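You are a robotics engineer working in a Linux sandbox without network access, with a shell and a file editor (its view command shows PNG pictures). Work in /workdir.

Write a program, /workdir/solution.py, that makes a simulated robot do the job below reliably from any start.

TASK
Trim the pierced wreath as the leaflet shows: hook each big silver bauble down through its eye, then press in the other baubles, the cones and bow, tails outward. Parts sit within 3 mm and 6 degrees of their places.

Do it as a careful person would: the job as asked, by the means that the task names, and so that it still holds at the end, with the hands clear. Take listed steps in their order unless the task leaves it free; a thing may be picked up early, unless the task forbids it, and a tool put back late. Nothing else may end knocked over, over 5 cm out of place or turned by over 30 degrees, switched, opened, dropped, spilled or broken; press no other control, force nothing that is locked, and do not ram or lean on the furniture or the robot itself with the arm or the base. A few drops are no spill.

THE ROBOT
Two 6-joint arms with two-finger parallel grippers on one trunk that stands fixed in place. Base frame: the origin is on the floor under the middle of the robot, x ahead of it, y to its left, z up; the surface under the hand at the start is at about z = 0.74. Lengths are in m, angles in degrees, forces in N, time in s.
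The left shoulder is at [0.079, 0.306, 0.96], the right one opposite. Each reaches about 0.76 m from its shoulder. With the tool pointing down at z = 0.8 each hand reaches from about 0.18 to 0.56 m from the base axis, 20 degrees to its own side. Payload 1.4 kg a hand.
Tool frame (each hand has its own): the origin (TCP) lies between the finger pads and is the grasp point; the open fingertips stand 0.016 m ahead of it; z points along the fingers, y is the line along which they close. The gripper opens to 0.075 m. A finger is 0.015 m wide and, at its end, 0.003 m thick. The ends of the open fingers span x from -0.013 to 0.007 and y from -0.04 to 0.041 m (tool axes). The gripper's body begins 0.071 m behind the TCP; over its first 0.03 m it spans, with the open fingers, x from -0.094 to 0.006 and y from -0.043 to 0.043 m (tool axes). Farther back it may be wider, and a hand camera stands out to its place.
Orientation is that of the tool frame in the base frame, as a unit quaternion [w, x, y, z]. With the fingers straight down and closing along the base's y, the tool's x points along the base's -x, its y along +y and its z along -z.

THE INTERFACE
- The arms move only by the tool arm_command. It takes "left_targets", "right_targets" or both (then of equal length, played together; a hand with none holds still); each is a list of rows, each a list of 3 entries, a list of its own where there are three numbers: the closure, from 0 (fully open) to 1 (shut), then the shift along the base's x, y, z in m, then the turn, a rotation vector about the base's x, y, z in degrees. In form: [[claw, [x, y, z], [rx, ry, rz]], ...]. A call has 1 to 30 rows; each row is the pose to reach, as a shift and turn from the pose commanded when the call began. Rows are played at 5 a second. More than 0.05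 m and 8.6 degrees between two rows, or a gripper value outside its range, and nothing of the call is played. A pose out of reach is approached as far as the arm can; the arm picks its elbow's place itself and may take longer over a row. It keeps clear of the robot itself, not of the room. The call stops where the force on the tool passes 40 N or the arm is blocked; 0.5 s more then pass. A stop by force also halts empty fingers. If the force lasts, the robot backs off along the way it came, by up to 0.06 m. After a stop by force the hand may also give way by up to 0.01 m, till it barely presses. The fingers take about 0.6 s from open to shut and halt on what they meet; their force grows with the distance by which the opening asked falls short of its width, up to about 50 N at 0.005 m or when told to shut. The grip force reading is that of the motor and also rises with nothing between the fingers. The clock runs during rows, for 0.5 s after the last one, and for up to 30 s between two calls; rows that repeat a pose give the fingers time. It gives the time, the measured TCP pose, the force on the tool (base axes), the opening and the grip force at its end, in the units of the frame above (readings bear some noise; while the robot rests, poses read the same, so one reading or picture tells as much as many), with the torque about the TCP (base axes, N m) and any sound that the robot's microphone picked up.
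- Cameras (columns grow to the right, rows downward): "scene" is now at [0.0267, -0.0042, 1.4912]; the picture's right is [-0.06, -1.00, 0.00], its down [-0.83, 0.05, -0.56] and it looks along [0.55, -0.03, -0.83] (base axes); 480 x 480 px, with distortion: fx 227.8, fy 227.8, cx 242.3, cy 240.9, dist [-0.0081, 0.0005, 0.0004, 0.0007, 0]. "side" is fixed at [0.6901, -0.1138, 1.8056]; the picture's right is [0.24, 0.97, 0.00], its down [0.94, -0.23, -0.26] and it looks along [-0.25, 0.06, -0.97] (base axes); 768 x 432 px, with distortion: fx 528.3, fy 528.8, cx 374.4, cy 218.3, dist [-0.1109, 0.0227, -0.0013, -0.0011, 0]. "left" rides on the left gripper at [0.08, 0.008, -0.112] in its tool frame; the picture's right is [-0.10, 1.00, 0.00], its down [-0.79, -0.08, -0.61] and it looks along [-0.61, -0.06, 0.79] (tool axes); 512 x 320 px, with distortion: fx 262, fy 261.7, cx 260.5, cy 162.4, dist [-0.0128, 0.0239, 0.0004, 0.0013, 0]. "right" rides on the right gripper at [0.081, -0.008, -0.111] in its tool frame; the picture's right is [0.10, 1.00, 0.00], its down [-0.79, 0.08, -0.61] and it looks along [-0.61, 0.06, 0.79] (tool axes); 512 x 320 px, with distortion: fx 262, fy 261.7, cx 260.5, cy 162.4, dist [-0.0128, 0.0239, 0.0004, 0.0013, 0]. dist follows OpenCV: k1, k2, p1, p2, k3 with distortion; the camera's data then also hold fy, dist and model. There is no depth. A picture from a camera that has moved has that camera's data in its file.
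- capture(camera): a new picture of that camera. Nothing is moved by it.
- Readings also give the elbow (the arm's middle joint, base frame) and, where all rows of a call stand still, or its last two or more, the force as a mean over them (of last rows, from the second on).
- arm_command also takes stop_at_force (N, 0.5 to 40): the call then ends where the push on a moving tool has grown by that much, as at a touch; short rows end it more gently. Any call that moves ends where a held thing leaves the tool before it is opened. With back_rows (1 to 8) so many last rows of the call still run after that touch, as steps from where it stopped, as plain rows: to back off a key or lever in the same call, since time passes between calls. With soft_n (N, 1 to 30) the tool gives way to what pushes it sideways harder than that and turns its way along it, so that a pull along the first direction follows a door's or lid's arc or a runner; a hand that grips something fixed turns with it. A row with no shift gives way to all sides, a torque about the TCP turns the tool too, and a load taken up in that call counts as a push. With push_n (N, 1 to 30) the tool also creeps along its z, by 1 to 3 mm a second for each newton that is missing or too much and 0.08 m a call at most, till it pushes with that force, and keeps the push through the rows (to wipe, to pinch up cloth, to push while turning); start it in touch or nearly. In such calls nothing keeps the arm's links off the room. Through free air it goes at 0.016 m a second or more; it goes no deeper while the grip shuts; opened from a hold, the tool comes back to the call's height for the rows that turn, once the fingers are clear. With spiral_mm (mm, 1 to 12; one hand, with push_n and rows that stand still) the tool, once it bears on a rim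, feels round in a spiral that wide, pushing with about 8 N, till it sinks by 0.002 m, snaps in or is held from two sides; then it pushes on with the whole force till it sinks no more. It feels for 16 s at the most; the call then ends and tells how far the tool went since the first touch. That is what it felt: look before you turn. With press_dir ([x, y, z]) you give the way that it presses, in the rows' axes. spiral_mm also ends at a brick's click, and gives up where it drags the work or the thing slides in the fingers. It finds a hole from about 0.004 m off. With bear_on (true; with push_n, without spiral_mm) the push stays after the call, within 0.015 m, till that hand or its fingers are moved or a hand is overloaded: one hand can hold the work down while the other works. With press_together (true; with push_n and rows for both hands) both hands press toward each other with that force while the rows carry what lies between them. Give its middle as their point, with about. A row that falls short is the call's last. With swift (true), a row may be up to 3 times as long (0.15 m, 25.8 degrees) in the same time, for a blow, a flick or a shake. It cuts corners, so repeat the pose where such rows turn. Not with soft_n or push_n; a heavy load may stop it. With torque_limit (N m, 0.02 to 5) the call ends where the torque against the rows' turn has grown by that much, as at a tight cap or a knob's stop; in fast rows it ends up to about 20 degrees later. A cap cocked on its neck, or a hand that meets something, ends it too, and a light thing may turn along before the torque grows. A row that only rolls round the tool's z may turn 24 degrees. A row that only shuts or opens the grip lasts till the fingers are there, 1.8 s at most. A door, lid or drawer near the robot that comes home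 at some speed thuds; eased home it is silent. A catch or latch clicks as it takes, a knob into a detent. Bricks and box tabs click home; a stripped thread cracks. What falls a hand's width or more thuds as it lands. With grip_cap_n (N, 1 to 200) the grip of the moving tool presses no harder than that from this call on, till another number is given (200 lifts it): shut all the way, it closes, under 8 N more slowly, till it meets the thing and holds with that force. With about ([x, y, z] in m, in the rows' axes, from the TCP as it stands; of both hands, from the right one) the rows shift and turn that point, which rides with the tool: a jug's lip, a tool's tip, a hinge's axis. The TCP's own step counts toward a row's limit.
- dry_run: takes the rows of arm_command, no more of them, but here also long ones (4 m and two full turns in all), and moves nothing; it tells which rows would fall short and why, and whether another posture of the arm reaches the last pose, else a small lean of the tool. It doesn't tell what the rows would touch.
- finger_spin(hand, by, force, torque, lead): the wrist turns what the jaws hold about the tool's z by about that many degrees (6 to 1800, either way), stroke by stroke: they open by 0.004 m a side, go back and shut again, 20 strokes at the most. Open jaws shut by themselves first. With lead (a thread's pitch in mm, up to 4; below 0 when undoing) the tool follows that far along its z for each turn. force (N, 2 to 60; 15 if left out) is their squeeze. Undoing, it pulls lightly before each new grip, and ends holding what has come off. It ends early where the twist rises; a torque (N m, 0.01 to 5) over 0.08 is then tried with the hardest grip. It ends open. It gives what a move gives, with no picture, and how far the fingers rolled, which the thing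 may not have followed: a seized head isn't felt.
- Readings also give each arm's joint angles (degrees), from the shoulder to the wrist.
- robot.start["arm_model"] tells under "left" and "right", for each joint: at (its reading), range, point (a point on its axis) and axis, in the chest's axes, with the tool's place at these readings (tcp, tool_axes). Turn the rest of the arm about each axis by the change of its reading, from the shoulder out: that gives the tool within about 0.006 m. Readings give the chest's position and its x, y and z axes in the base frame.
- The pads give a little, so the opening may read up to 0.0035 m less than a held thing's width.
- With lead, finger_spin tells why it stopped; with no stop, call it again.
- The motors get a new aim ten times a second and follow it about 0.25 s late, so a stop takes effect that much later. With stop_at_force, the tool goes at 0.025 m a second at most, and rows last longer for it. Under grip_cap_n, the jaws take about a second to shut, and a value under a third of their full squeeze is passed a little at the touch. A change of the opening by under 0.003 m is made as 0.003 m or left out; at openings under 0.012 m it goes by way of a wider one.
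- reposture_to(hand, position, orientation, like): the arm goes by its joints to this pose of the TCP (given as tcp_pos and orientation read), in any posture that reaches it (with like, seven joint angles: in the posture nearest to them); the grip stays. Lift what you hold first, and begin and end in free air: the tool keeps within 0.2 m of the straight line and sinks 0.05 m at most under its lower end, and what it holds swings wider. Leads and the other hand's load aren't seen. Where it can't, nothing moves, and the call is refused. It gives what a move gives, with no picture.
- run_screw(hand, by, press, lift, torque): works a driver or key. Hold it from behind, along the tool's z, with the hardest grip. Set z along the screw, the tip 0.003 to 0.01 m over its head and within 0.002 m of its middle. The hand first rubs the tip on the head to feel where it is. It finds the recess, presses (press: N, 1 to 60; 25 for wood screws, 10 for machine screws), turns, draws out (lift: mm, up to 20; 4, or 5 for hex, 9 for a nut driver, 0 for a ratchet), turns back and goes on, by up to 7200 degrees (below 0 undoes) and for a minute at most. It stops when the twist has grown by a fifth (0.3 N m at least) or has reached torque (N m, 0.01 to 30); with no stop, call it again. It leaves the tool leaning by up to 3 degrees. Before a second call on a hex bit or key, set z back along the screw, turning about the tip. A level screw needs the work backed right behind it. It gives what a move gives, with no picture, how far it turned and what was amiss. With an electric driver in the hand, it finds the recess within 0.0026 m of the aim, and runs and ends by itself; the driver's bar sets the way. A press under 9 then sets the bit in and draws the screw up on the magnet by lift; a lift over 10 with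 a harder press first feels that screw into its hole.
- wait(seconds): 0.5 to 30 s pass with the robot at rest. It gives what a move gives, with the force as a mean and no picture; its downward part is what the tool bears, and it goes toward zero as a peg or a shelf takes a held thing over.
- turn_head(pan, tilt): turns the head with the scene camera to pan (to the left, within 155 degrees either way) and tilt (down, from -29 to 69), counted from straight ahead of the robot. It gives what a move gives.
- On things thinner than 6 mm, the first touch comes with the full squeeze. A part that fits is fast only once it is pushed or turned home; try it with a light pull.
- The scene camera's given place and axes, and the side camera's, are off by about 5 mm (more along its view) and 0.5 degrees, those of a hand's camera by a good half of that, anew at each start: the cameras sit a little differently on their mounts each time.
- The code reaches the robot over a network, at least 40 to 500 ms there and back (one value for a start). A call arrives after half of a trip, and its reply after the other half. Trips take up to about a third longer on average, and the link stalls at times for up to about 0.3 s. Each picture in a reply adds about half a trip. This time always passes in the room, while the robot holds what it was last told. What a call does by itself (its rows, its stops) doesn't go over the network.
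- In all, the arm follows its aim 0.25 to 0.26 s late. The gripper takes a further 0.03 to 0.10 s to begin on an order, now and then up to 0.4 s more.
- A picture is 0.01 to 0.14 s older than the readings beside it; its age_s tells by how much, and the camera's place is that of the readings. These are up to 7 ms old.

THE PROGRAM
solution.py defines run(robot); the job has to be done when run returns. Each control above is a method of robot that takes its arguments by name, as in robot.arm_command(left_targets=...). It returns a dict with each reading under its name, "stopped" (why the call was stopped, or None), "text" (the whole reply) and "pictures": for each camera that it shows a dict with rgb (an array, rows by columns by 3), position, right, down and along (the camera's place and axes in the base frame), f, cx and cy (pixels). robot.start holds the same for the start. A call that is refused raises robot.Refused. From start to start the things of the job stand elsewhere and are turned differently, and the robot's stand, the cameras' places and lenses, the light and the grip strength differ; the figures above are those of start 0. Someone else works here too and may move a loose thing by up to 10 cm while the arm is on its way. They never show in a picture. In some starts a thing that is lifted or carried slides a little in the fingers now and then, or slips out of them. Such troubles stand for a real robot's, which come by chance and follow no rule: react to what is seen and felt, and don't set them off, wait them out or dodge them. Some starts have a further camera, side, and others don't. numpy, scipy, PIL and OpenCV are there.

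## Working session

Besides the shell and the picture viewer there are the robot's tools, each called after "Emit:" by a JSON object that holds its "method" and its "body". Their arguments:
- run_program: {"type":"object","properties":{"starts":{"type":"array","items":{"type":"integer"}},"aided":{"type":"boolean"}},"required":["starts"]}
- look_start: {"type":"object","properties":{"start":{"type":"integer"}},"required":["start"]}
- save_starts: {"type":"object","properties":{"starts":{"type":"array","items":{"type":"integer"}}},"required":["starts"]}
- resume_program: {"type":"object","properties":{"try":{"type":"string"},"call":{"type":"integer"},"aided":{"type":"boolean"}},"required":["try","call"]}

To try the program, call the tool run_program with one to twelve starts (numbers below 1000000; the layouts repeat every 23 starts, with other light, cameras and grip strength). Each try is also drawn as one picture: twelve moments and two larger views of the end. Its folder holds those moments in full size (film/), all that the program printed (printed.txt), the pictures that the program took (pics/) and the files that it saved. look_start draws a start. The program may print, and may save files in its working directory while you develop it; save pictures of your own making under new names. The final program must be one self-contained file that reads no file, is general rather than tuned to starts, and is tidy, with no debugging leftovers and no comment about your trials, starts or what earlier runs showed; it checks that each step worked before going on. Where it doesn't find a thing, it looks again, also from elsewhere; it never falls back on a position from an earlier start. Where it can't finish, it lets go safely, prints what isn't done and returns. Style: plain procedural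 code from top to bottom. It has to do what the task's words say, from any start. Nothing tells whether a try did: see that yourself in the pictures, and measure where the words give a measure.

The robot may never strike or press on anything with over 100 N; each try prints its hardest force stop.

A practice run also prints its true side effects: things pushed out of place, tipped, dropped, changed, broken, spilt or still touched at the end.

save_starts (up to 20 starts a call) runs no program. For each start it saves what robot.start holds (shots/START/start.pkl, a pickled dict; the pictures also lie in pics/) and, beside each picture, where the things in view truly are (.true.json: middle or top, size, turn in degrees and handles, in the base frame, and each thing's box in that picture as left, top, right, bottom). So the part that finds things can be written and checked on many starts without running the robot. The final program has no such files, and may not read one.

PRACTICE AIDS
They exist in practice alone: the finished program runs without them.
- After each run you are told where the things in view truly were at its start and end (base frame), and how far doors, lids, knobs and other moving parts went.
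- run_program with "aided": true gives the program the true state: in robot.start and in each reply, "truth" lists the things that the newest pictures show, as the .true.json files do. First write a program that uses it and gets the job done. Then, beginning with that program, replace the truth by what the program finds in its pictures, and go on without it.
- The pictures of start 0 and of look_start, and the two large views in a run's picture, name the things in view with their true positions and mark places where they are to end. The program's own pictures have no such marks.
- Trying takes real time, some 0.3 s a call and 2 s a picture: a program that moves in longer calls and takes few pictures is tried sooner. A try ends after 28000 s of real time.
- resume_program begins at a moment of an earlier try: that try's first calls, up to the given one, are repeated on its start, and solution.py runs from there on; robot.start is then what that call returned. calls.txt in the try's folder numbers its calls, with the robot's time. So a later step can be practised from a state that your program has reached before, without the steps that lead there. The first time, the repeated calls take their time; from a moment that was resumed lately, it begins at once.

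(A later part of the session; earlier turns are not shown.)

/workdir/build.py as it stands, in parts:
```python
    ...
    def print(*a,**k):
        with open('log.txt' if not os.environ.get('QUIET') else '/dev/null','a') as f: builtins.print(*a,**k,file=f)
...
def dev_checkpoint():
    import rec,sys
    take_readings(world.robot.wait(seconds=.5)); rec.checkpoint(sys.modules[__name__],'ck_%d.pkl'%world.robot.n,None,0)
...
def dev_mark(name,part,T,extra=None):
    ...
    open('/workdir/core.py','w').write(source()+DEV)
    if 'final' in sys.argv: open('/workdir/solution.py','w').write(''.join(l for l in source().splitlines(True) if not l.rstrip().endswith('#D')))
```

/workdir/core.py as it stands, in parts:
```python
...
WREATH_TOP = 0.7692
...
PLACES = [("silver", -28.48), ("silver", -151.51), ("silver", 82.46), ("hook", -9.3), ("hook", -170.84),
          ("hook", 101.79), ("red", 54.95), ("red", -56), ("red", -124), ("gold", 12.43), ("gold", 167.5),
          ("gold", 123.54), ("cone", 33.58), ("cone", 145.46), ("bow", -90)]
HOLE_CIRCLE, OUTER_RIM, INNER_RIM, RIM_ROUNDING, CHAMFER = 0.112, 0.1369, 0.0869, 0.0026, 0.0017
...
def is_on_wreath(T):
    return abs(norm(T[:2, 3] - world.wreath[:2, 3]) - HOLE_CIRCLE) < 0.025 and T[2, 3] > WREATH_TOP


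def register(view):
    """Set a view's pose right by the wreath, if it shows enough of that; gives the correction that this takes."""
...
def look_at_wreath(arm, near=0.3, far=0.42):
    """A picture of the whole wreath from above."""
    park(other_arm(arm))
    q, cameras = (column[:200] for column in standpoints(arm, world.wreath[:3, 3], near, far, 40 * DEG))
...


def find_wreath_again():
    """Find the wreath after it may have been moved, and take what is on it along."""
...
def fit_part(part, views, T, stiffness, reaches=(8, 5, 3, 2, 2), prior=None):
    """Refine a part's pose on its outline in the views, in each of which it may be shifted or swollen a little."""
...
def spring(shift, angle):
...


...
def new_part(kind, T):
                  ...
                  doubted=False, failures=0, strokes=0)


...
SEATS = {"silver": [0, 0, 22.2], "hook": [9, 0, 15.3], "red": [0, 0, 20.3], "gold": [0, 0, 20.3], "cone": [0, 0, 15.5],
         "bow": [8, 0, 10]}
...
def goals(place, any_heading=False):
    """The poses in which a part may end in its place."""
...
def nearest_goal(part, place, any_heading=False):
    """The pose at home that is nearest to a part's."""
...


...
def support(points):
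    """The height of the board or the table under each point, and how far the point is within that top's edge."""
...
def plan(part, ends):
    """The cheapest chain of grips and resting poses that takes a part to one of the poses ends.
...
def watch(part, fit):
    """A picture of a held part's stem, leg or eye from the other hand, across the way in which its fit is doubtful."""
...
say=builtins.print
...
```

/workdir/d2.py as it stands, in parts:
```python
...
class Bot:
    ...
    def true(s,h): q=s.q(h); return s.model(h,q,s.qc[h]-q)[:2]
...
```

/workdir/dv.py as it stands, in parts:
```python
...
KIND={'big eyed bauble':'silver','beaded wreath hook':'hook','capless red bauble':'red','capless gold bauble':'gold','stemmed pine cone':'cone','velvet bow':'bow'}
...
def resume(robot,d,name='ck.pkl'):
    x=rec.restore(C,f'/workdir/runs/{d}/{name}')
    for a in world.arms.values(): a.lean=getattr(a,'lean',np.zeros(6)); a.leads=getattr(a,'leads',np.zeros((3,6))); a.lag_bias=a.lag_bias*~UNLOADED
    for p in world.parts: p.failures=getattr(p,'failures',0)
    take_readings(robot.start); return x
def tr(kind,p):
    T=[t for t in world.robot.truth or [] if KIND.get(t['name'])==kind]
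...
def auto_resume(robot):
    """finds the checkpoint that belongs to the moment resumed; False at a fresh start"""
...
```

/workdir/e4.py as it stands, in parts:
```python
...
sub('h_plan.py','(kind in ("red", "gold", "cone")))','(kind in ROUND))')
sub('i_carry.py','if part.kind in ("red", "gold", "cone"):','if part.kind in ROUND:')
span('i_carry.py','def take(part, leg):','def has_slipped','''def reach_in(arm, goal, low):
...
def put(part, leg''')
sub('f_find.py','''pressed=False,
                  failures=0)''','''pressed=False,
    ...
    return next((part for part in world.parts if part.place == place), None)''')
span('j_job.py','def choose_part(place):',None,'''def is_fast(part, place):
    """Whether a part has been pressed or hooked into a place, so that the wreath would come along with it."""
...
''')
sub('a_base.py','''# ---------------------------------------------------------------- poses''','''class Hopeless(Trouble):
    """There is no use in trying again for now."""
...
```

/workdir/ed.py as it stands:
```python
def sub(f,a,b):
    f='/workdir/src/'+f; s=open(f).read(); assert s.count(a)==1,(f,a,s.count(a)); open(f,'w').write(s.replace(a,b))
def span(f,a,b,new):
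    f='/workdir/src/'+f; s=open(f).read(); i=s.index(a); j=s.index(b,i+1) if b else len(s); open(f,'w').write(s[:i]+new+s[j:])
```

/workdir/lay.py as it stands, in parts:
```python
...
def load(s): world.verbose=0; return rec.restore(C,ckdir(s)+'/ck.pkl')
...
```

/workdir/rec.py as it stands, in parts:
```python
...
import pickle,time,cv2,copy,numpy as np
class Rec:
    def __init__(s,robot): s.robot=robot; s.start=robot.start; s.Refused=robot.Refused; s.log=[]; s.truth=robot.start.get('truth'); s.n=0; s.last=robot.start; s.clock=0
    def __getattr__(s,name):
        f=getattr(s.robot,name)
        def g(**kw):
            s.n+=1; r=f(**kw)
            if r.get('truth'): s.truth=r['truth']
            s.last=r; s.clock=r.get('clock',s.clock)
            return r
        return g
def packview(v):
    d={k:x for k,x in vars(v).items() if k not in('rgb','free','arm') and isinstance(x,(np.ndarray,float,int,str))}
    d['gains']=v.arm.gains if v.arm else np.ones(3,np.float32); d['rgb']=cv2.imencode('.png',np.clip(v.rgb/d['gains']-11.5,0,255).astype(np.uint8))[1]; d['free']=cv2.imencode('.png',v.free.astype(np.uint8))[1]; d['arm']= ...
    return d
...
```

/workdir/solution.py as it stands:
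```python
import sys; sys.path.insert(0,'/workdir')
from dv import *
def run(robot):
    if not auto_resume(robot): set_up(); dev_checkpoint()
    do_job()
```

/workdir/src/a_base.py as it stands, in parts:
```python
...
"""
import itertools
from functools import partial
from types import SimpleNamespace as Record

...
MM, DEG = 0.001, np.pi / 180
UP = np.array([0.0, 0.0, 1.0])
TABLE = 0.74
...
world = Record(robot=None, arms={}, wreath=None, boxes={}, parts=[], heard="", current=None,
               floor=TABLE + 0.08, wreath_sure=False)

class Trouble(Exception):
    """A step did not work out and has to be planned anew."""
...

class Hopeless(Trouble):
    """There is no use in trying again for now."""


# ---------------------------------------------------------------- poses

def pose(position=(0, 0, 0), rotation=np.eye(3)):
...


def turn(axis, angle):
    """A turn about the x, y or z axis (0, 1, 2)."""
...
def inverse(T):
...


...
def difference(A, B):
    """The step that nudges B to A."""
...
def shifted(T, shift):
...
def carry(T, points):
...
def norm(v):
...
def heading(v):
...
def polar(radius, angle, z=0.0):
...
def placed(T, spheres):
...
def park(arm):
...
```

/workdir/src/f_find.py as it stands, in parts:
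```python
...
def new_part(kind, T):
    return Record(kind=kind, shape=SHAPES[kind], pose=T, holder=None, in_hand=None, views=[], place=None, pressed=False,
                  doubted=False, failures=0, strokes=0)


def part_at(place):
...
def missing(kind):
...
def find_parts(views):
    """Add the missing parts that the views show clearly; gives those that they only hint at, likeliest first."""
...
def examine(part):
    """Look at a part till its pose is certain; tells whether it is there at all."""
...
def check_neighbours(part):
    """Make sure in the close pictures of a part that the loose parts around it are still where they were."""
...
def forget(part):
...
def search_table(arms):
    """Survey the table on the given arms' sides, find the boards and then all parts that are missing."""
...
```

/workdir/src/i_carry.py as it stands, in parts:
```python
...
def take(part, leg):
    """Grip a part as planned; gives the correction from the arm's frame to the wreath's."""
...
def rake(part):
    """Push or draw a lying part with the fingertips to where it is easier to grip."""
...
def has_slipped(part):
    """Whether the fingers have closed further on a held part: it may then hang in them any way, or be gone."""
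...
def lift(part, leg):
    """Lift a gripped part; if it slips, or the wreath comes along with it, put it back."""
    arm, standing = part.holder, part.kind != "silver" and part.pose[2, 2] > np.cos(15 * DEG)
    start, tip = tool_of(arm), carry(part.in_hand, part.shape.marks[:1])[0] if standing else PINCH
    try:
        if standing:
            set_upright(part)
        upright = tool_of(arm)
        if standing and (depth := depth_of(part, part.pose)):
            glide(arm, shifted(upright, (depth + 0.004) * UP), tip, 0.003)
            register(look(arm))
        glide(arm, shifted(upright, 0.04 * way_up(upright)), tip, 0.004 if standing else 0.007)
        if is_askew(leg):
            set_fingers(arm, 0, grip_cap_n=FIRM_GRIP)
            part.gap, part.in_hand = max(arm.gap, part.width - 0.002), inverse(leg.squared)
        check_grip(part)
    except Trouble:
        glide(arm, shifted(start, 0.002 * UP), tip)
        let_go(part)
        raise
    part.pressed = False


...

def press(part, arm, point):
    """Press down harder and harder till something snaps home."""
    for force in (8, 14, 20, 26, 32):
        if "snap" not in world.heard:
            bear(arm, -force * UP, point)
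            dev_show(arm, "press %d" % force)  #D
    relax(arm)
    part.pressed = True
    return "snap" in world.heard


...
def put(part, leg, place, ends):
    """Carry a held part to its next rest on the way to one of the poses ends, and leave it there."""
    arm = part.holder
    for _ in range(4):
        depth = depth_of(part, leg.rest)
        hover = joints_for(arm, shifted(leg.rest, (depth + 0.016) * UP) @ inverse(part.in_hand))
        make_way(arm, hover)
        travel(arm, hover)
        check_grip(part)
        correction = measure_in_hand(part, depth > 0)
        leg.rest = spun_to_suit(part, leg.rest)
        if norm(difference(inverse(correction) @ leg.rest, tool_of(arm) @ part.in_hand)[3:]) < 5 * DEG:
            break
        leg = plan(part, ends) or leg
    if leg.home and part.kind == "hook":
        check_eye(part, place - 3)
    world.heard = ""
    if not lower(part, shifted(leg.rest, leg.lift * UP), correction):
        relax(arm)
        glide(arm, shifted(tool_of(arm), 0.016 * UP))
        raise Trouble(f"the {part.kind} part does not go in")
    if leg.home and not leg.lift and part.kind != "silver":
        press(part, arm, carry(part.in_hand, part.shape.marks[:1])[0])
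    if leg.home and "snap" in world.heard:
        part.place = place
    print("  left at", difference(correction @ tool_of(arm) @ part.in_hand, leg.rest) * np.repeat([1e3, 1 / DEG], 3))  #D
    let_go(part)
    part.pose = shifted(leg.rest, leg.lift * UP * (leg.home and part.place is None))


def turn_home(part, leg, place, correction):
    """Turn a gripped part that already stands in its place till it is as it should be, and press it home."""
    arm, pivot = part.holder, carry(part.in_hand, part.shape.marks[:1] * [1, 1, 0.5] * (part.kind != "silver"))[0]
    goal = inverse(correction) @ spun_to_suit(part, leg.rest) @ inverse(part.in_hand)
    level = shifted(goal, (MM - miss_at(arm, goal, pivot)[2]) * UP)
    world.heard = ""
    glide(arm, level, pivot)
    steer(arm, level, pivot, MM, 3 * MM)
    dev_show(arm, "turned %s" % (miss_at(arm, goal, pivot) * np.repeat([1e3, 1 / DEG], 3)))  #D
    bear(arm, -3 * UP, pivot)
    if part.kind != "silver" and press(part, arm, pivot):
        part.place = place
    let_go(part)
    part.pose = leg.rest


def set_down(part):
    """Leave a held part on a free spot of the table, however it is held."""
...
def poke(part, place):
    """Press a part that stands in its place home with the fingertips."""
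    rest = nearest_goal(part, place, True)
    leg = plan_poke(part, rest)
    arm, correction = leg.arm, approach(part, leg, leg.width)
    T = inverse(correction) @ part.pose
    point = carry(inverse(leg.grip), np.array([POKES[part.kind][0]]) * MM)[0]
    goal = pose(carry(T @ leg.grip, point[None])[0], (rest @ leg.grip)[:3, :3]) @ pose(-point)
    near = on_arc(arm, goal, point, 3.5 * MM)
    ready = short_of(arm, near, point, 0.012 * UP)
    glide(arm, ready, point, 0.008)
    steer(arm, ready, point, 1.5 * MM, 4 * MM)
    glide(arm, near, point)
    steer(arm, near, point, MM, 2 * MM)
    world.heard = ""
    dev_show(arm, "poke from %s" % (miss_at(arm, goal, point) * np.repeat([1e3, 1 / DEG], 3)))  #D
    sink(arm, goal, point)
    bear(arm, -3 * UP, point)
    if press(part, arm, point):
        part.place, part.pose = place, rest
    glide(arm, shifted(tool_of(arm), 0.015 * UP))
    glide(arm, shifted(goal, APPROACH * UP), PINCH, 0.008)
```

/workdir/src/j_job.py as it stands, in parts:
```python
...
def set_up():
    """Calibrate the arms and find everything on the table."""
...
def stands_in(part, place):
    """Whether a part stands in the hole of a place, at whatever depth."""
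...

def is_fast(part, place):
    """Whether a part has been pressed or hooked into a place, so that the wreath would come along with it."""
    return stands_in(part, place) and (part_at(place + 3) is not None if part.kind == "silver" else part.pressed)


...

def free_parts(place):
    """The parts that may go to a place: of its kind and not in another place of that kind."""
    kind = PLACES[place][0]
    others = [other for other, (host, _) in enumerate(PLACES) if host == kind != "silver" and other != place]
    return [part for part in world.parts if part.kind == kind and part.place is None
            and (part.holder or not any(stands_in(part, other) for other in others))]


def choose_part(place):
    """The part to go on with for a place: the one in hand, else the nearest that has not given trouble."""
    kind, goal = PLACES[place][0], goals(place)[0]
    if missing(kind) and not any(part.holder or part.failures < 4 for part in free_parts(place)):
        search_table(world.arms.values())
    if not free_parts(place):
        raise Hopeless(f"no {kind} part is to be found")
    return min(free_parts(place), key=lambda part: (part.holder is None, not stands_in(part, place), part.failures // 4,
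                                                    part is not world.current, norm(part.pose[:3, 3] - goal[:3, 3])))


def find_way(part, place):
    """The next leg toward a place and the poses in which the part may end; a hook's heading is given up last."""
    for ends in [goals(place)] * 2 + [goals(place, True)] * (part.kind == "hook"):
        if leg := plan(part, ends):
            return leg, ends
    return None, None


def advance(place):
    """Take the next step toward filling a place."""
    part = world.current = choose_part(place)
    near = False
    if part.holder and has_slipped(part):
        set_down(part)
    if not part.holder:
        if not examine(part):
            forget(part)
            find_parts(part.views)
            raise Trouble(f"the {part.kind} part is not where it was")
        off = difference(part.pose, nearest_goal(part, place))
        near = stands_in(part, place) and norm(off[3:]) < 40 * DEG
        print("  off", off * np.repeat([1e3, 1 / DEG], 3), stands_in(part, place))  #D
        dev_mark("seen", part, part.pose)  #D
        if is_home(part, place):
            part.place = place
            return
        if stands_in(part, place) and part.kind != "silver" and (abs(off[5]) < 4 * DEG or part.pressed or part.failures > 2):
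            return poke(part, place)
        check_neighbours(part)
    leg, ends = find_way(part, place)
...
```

```bash
cd /workdir && cat > e5.py <<'EOF'
from ed import *
sub('a_base.py','''class Hopeless(Trouble):
    """There is no use in trying again for now."""


''','')
sub('a_base.py','floor=TABLE + 0.08, wreath_sure=False)','floor=TABLE + 0.08, wreath_sure=False, steps=Counter())')
sub('a_base.py','import itertools\n','import itertools\nfrom collections import Counter\n')
sub('f_find.py','''pressed=False,
                  doubted=False, failures=0, strokes=0)''','''presses=0,
                  snapped=False, doubted=False, failures=0, strokes=0)''')
sub('i_carry.py','''    part.pressed = False
''','''    part.presses, part.snapped = 0, False
''')
sub('i_carry.py','''    part.pressed = True
    return "snap" in world.heard
''','''    part.presses += 1


def has_snapped(part, place):
    """Whether a part was heard to snap home; it then counts as placed, unless it is to be turned a certain way."""
    part.snapped |= "snap" in world.heard
    if part.snapped and part.kind != "bow":
        part.place = place
    return part.snapped
''')
sub('i_carry.py','''    if leg.home and "snap" in world.heard:
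        part.place = place
''','''    home = leg.home and has_snapped(part, place)
''')
sub('i_carry.py','''    part.pose = shifted(leg.rest, leg.lift * UP * (leg.home and part.place is None))
''','''    part.pose, part.failures = shifted(leg.rest, leg.lift * UP * (leg.home and not home)), 0
''')
sub('i_carry.py','''    if part.kind != "silver" and press(part, arm, pivot):
        part.place = place
''','''    if part.kind != "silver":
        press(part, arm, pivot)
        has_snapped(part, place)
''')
sub('i_carry.py','''    if press(part, arm, point):
        part.place, part.pose = place, rest
''','''    press(part, arm, point)
    if has_snapped(part, place):
        part.pose = rest
''')
sub('i_carry.py','''        if "snap" not in world.heard:
            bear''','''        if "snap" not in world.heard and not part.snapped:
            bear''')
span('j_job.py','def is_fast(part, place):','def free_parts','''def off_seat(part, place):
    """How far a part is from its place sideways and in height, whichever way it is turned."""
    local = carry(inverse(world.wreath), part.pose[None, :3, 3])[0] - polar(HOLE_CIRCLE, PLACES[place][1] * DEG)
    return np.abs([norm(local[:2]), local[2]] - np.array(SEATS[part.kind])[::2] * MM)


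def is_fast(part, place):
    """Whether a part has been pressed or hooked into a place, so that the wreath would come along with it."""
    fixed = part_at(place + 3) if part.kind == "silver" else part.presses or part.snapped
    return bool(fixed) and off_seat(part, place).max() < 4 * MM


def is_home(part, place):
    off = difference(part.pose, nearest_goal(part, place))
    if part.kind == "silver":
        return norm(off[:3]) < 3 * MM and norm(off[3:]) < (5 if is_fast(part, place) else 3) * DEG
    seated = is_fast(part, place) and (part.snapped or off_seat(part, place)[1] < 2 * MM)
    return seated and (part.kind != "bow" or abs(off[5]) < 3.5 * DEG)


def is_lying(part):
    """Whether a part lies loose on the table or a board, not in a hole."""
    spheres = placed(part.pose, part.shape.spheres)
    return not is_on_wreath(part.pose) and (spheres[:, 2] - spheres[:, 3]).min() > support(part.pose[None, :3, 3])[0][0] - 3 * MM


''')
span('j_job.py','def choose_part(place):',None,'''def choose_part(place):
    """The part to go on with for a place: the one in hand, else the nearest that has not given trouble."""
    kind, goal = PLACES[place][0], goals(place)[0]
    if missing(kind) and not any(part.holder or part.failures < 5 for part in free_parts(place)):
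        world.steps[place] += 3
        search_table(world.arms.values())
    if not free_parts(place):
        raise Trouble(f"no {kind} part is to be found")
    return min(free_parts(place), key=lambda part: (part.holder is None, not stands_in(part, place), part.failures // 5,
                                                    part is not world.current, norm(part.pose[:3, 3] - goal[:3, 3])))


def find_way(part, place):
    """The next leg toward a place and the poses in which the part may end; a hook's heading is given up last."""
    for ends in [goals(place)] * 2 + [goals(place, True)] * (part.kind == "hook"):
        if leg := plan(part, ends):
            return leg, ends
    return None, None


def go_on_with_held(part, place):
    leg, ends = (None, None) if has_slipped(part) else find_way(part, place)
    if leg is None:
        set_down(part)
    else:
        put(part, leg, place, ends)


def advance(place):
    """Take the next step toward filling a place."""
    part = world.current = choose_part(place)
    if part.holder:
        return go_on_with_held(part, place)
    if not examine(part):
        forget(part)
        find_parts(part.views)
        raise Trouble(f"the {part.kind} part is not where it was")
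    off, fast = difference(part.pose, nearest_goal(part, place)), is_fast(part, place)
    print("  off", off * np.repeat([1e3, 1 / DEG], 3), stands_in(part, place), fast)  #D
    dev_mark("seen", part, part.pose)  #D
    if is_home(part, place):
        part.place = place
        return
    pressable = part.kind != "silver" and (fast or stands_in(part, place) and part.presses < 2)
    if pressable and (abs(off[5]) < 3.5 * DEG or part.kind != "bow" and (fast or part.failures > 1)):
        return poke(part, place)
    check_neighbours(part)
    leg, ends = find_way(part, place)
    if pressable and part.kind == "hook" and (leg is None or len(ends) > 1):
        return poke(part, place)
    if is_lying(part) and part.strokes < 3 and (leg is None or part.failures > 2 + part.strokes):
        part.strokes += 1
        return rake(part)
    turnable = leg and leg.home and stands_in(part, place) and norm(off[3:]) < 40 * DEG and (fast or part.presses < 2)
    if leg is None or fast and not turnable:
        raise Trouble(f"there is no way to bring the {part.kind} part to its place")
    correction = take(part, leg)
    if turnable:
        return turn_home(part, leg, place, correction)
    lift(part, leg)
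    put(part, leg, place, ends)


def fill(place, patience):
    """Work on a place till its part is home or so many steps have been spent on it."""
    while not part_at(place) and world.steps[place] < patience and (PLACES[place][0] != "hook" or part_at(place - 3)):
        print("STEP place", place, "n", world.robot.n, "t %.0f" % world.robot.clock)  #D
        world.steps[place] += 1
        try:
            try:
                advance(place)
                world.wreath_sure = False
            except WreathLost as trouble:
                print(trouble)
                find_wreath_again()
        except Trouble as trouble:
            print(trouble)
            if world.current:
                world.current.failures += 1
        dev_checkpoint()  #D
    free_hands()


def free_hands():
    """Set down whatever is held, or let it go where it is if there is no way to a free spot."""
    for part in world.parts:
        for way in (set_down, set_down, set_down, let_go):
            try:
                if part.holder:
                    way(part)
            except Trouble as trouble:
                print(trouble)


def inspect():
    """Look over the wreath; a part that does not show as it should has to be looked at closely."""
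    views = []
    for arm in [*world.arms.values()] * 2:
        views.append(look_at_wreath(arm, 0.24, 0.34))
        register(views[-1])
    for part in world.parts:
        if part.place is not None:
            home = nearest_goal(part, part.place, part.kind == "hook")
            fit = fit_part(part, views, home, spring(1.5 * MM, 3 * DEG), (4, 3, 2, 2))
            off = difference(fit.pose, home)
            print("  inspect", part.place, part.kind, off * np.repeat([1e3, 1 / DEG], 3), fit.met, fit.expected)  #D
            if fit.met.sum() < 0.35 * fit.expected.sum() or norm(off[:3]) > 3 * MM or norm(off[3:]) > 5 * DEG:
                part.place = None


def trim(count, patiences=(12, 20)):
    """Fill the first so many places in their order, and go over those again that are left."""
    for patience in patiences:
        for place in range(count):
            fill(place, patience)


def do_job():
    for count in (3, 6, len(PLACES)):
        trim(count)
    try:
        inspect()
    except WreathLost:
        find_wreath_again()
        inspect()
    trim(len(PLACES), [24])


def run(robot):
    world.robot = robot
    try:
        set_up()
        do_job()
    except Trouble as trouble:
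        print(trouble)
    finish()


def finish():
    """Get the hands clear and tell what is left undone."""
    free_hands()
    for arm in world.arms.values():
        try:
            park(arm)
        except Trouble as trouble:
            print(trouble)
    for place, (kind, angle) in enumerate(PLACES):
        if not part_at(place):
            print(f"Not done: the {kind} part at {angle:.0f} degrees on the wreath.")
''')
EOF
python3 e5.py && python3 build.py && python3 -c "import core" && python3 - <<'EOF'
import json,glob
f=sorted(glob.glob('/workdir/shots/*/pics/*scene.true.json'))[0]; print(f); d=json.load(open(f)); print(json.dumps(d)[:1500])
EOF
```

```text
/workdir/shots/0/pics/000_scene.true.json
{"time_s": 0.0, "things": [{"name": "pierced wreath", "centre": [0.517, -0.013, 0.756], "size": [0.333, 0.332, 0.033], "yaw": -90.0, "tilt": 0, "foot_top_z": [0.74, 0.773], "box": [194, 205, 280, 279]}, {"name": "big eyed bauble", "centre": [0.408, 0.32, 0.786], "size": [0.057, 0.057, 0.076], "yaw": -151.0, "tilt": 114, "foot_top_z": [0.745, 0.828], "box": [134, 255, 153, 272]}, {"name": "big eyed bauble", "centre": [0.483, 0.318, 0.786], "size": [0.057, 0.057, 0.076], "yaw": -151.0, "tilt": 114, "foot_top_z": [0.745, 0.828], "box": [139, 237, 157, 253]}, {"name": "big eyed bauble", "centre": [0.558, 0.316, 0.786], "size": [0.057, 0.057, 0.076], "yaw": -151.0, "tilt": 114, "foot_top_z": [0.745, 0.828], "box": [143, 220, 161, 237]}, {"name": "beaded wreath hook", "centre": [0.449, 0.187, 0.744], "size": [0.014, 0.017, 0.044], "yaw": 105.0, "tilt": 90, "foot_top_z": [0.733, 0.755]}, {"name": "capless red bauble", "centre": [0.376, -0.241, 0.782], "size": [0.042, 0.042, 0.053], "yaw": -93.0, "tilt": 0, "foot_top_z": [0.756, 0.809], "box": [299, 257, 312, 270]}, {"name":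 "capless gold bauble", "centre": [0.372, -0.312, 0.782], "size": [0.042, 0.042, 0.053], "yaw": -93.0, "tilt": 0, "foot_top_z": [0.756, 0.809], "box": [320, 257, 332, 270]}, {"name": "beaded wreath hook", "centre": [0.655, 0.193, 0.744], "size": [0.014, 0.017, 0.044], "yaw": -2.0, "tilt": 90, "foot_top_z": [0.733, 0.755]}, {"name": "capless red bauble", "centre": [0.438, -0.244, 0.782], "size": [0.042, 0.042, 0.05
```

```bash
cd /workdir && cat > e6.py <<'EOF'
s=open('rec.py').read()
s=s.replace("s.last=robot.start; s.clock=0","s.last=robot.start; s.clock=0; s.known=[]; s.limit=1e9")
s=s.replace("""            if r.get('truth'): s.truth=r['truth']
""","""            if r.get('truth'): s.truth=r['truth']; s.watch()
            if s.clock>s.limit: s.limit=1e9; raise TimeUp()
""")
s=s.replace("class Rec:","class TimeUp(Exception): pass\nclass Rec:")
s=s.replace("def packview(v):","""    def watch(s):
        T=s.truth; d=lambda a,b:np.linalg.norm(np.subtract(a['centre'],b['centre']))+1e3*(a['name']!=b['name'])
        K=list(s.known); new=[]
        for t in T:
            k=min(K,key=lambda k:d(k,t),default=None)
            if k is not None and d(k,t)<.0016 and abs(k['tilt']-t['tilt'])<3: K.remove(k)
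            else: new.append(t)
        for t in new:
            k=min(K,key=lambda k:d(k,t),default=None); total={'pierced wreath':1,'velvet bow':1,'stemmed pine cone':2}.get(t['name'],3)
            if k is not None and d(k,t)<10 and (d(k,t)<.02 or sum(x['name']==t['name'] for x in s.known)>=total):
                K.remove(k); s.known.remove(k)
                with open('log.txt','a') as f: print('      MOVED',t['name'].split()[-2:],k['centre'],k['yaw'],k['tilt'],'->',t['centre'],t['yaw'],t['tilt'],'n',s.n,file=f)
            s.known.append(t)
def packview(v):""")
open('rec.py','w').write(s)
s=open('dv.py').read()
s=s.replace("    for p in world.parts: p.failures=getattr(p,'failures',0)\n","""    for p in world.parts:
        for k,x in vars(new_part(p.kind,p.pose)).items(): vars(p).setdefault(k,x)
""")
s+='''
def verdict(T):
    """truth list -> per place: offset in mm (radial, tangential, up), tilt, yaw"""
    W=[t for t in T if t['name']=='pierced wreath'][0]; keep=world.wreath
    world.wreath=pose([*W['centre'][:2],WREATH_TOP])@turn(2,W['yaw']*DEG); out=[]; bad=[]
    for place,(kind,ang) in enumerate(PLACES):
        c={'silver':carry(turn(1,114*DEG),np.array([[0,0,9.3]]))[0],'hook':[0,0,-15.7],'red':[0,0,-5.3],'gold':[0,0,-5.3],'cone':[0,0,-5],'bow':[7.4,0,-10.3]}[kind]
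        e=carry(goals(place)[0],np.array([c])*MM)[0]; L=[t for t in T if KIND.get(t['name'])==kind]
        if not L: bad.append((place,kind,'unseen')); continue
        t=min(L,key=lambda t:norm(t['centre']-e)); o=(t['centre']-e)@(world.wreath@turn(2,ang*DEG))[:3,:3]*1e3
        yaw=(t['yaw']-heading(goals(place)[0][:3,0])/DEG+180)%360-180
        out.append((place,kind,np.round(o).tolist(),t['tilt'],round(yaw)))
        if norm(o)>2.9 or abs(t['tilt']-114*(kind=='silver'))>4 or kind in('silver','bow') and abs((yaw+(0 if kind=='bow' else 0)+180)%360-180)>4: bad.append(out[-1])
    world.wreath=keep; return out,bad
def dev_run(robot,limit=3300):
    import traceback
    try:
        fresh=not auto_resume(robot); world.robot.limit=limit; world.robot.clock=robot.start['clock']
        if fresh: set_up(); dev_checkpoint()
        do_job()
    except Trouble as t: say('TROUBLE',t)
    except rec.TimeUp: say('TIME UP')
    except Exception: say(traceback.format_exc()[-1200:]); C.print(traceback.format_exc())
    finish()
    T=world.robot.capture(camera='scene').get('truth')
    say('t %.0f'%world.robot.clock,'unfilled',[p for p in range(15) if not part_at(p)],'steps',[world.steps[p] for p in range(15)])
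    if T:
        out,bad=verdict(T); C.print('VERDICT',out); say('bad',bad)
'''
open('dv.py','w').write(s)
open('solution.py','w').write('''import sys; sys.path.insert(0,'/workdir')
import dv
def run(robot): dv.dev_run(robot)
''')
EOF
python3 e6.py && python3 -c "
from dv import *
import json
T=json.load(open('shots/0/pics/000_scene.true.json'))['things']
print(verdict(T)[0][:4])
"; sed -n 1,30p rec.py | cut -c1-200; ls runs/030_start0 | head
```

```text
[(0, 'silver', [-385.0, -196.0, -2.0], 114, -132), (1, 'silver', [197.0, -120.0, -2.0], 114, -170), (2, 'silver', [-113.0, 323.0, -2.0], 114, 117), (3, 'hook', [-293.0, -106.0, -25.0], 90, 75)]
# development wrapper: records every call and reply
import pickle,time,cv2,copy,numpy as np
class TimeUp(Exception): pass
class Rec:
    def __init__(s,robot): s.robot=robot; s.start=robot.start; s.Refused=robot.Refused; s.log=[]; s.truth=robot.start.get('truth'); s.n=0; s.last=robot.start; s.clock=0; s.known=[]; s.limit=1e9
    def __getattr__(s,name):
        f=getattr(s.robot,name)
        def g(**kw):
            s.n+=1; r=f(**kw)
            if r.get('truth'): s.truth=r['truth']; s.watch()
            if s.clock>s.limit: s.limit=1e9; raise TimeUp()
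            s.last=r; s.clock=r.get('clock',s.clock)
            return r
        return g
    def watch(s):
        T=s.truth; d=lambda a,b:np.linalg.norm(np.subtract(a['centre'],b['centre']))+1e3*(a['name']!=b['name'])
        K=list(s.known); new=[]
        for t in T:
            k=min(K,key=lambda k:d(k,t),default=None)
            if k is not None and d(k,t)<.0016 and abs(k['tilt']-t['tilt'])<3: K.remove(k)
            else: new.append(t)
        for t in new:
            k=min(K,key=lambda k:d(k,t),default=None); total={'pierced wreath':1,'velvet bow':1,'stemmed pine cone':2}.get(t['name'],3)
            if k is not None and d(k,t)<10 and (d(k,t)<.02 or sum(x['name']==t['name'] for x in s.known)>=total):
                K.remove(k); s.known.remove(k)
                with open('log.txt','a') as f: print('      MOVED',t['name'].split()[-2:],k['centre'],k['yaw'],k['tilt'],'->',t['centre'],t['yaw'],t['tilt'],'n',s.n,file=f)
            s.known.append(t)
def packview(v):
    d={k:x for k,x in vars(v).items() if k not in('rgb','free','arm') and isinstance(x,(np.ndarray,float,int,str))}
    d['gains']=v.arm.gains if v.arm else np.ones(3,np.float32); d['rgb']=cv2.imencode('.png',np.clip(v.rgb/d['gains']-11.5,0,255).astype(np.uint8))[1]; d['free']=cv2.imencode('.png',v.free.astype(np.u
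calls.txt
ck.pkl
film
film.png
pics
printed.txt
solution.py
```

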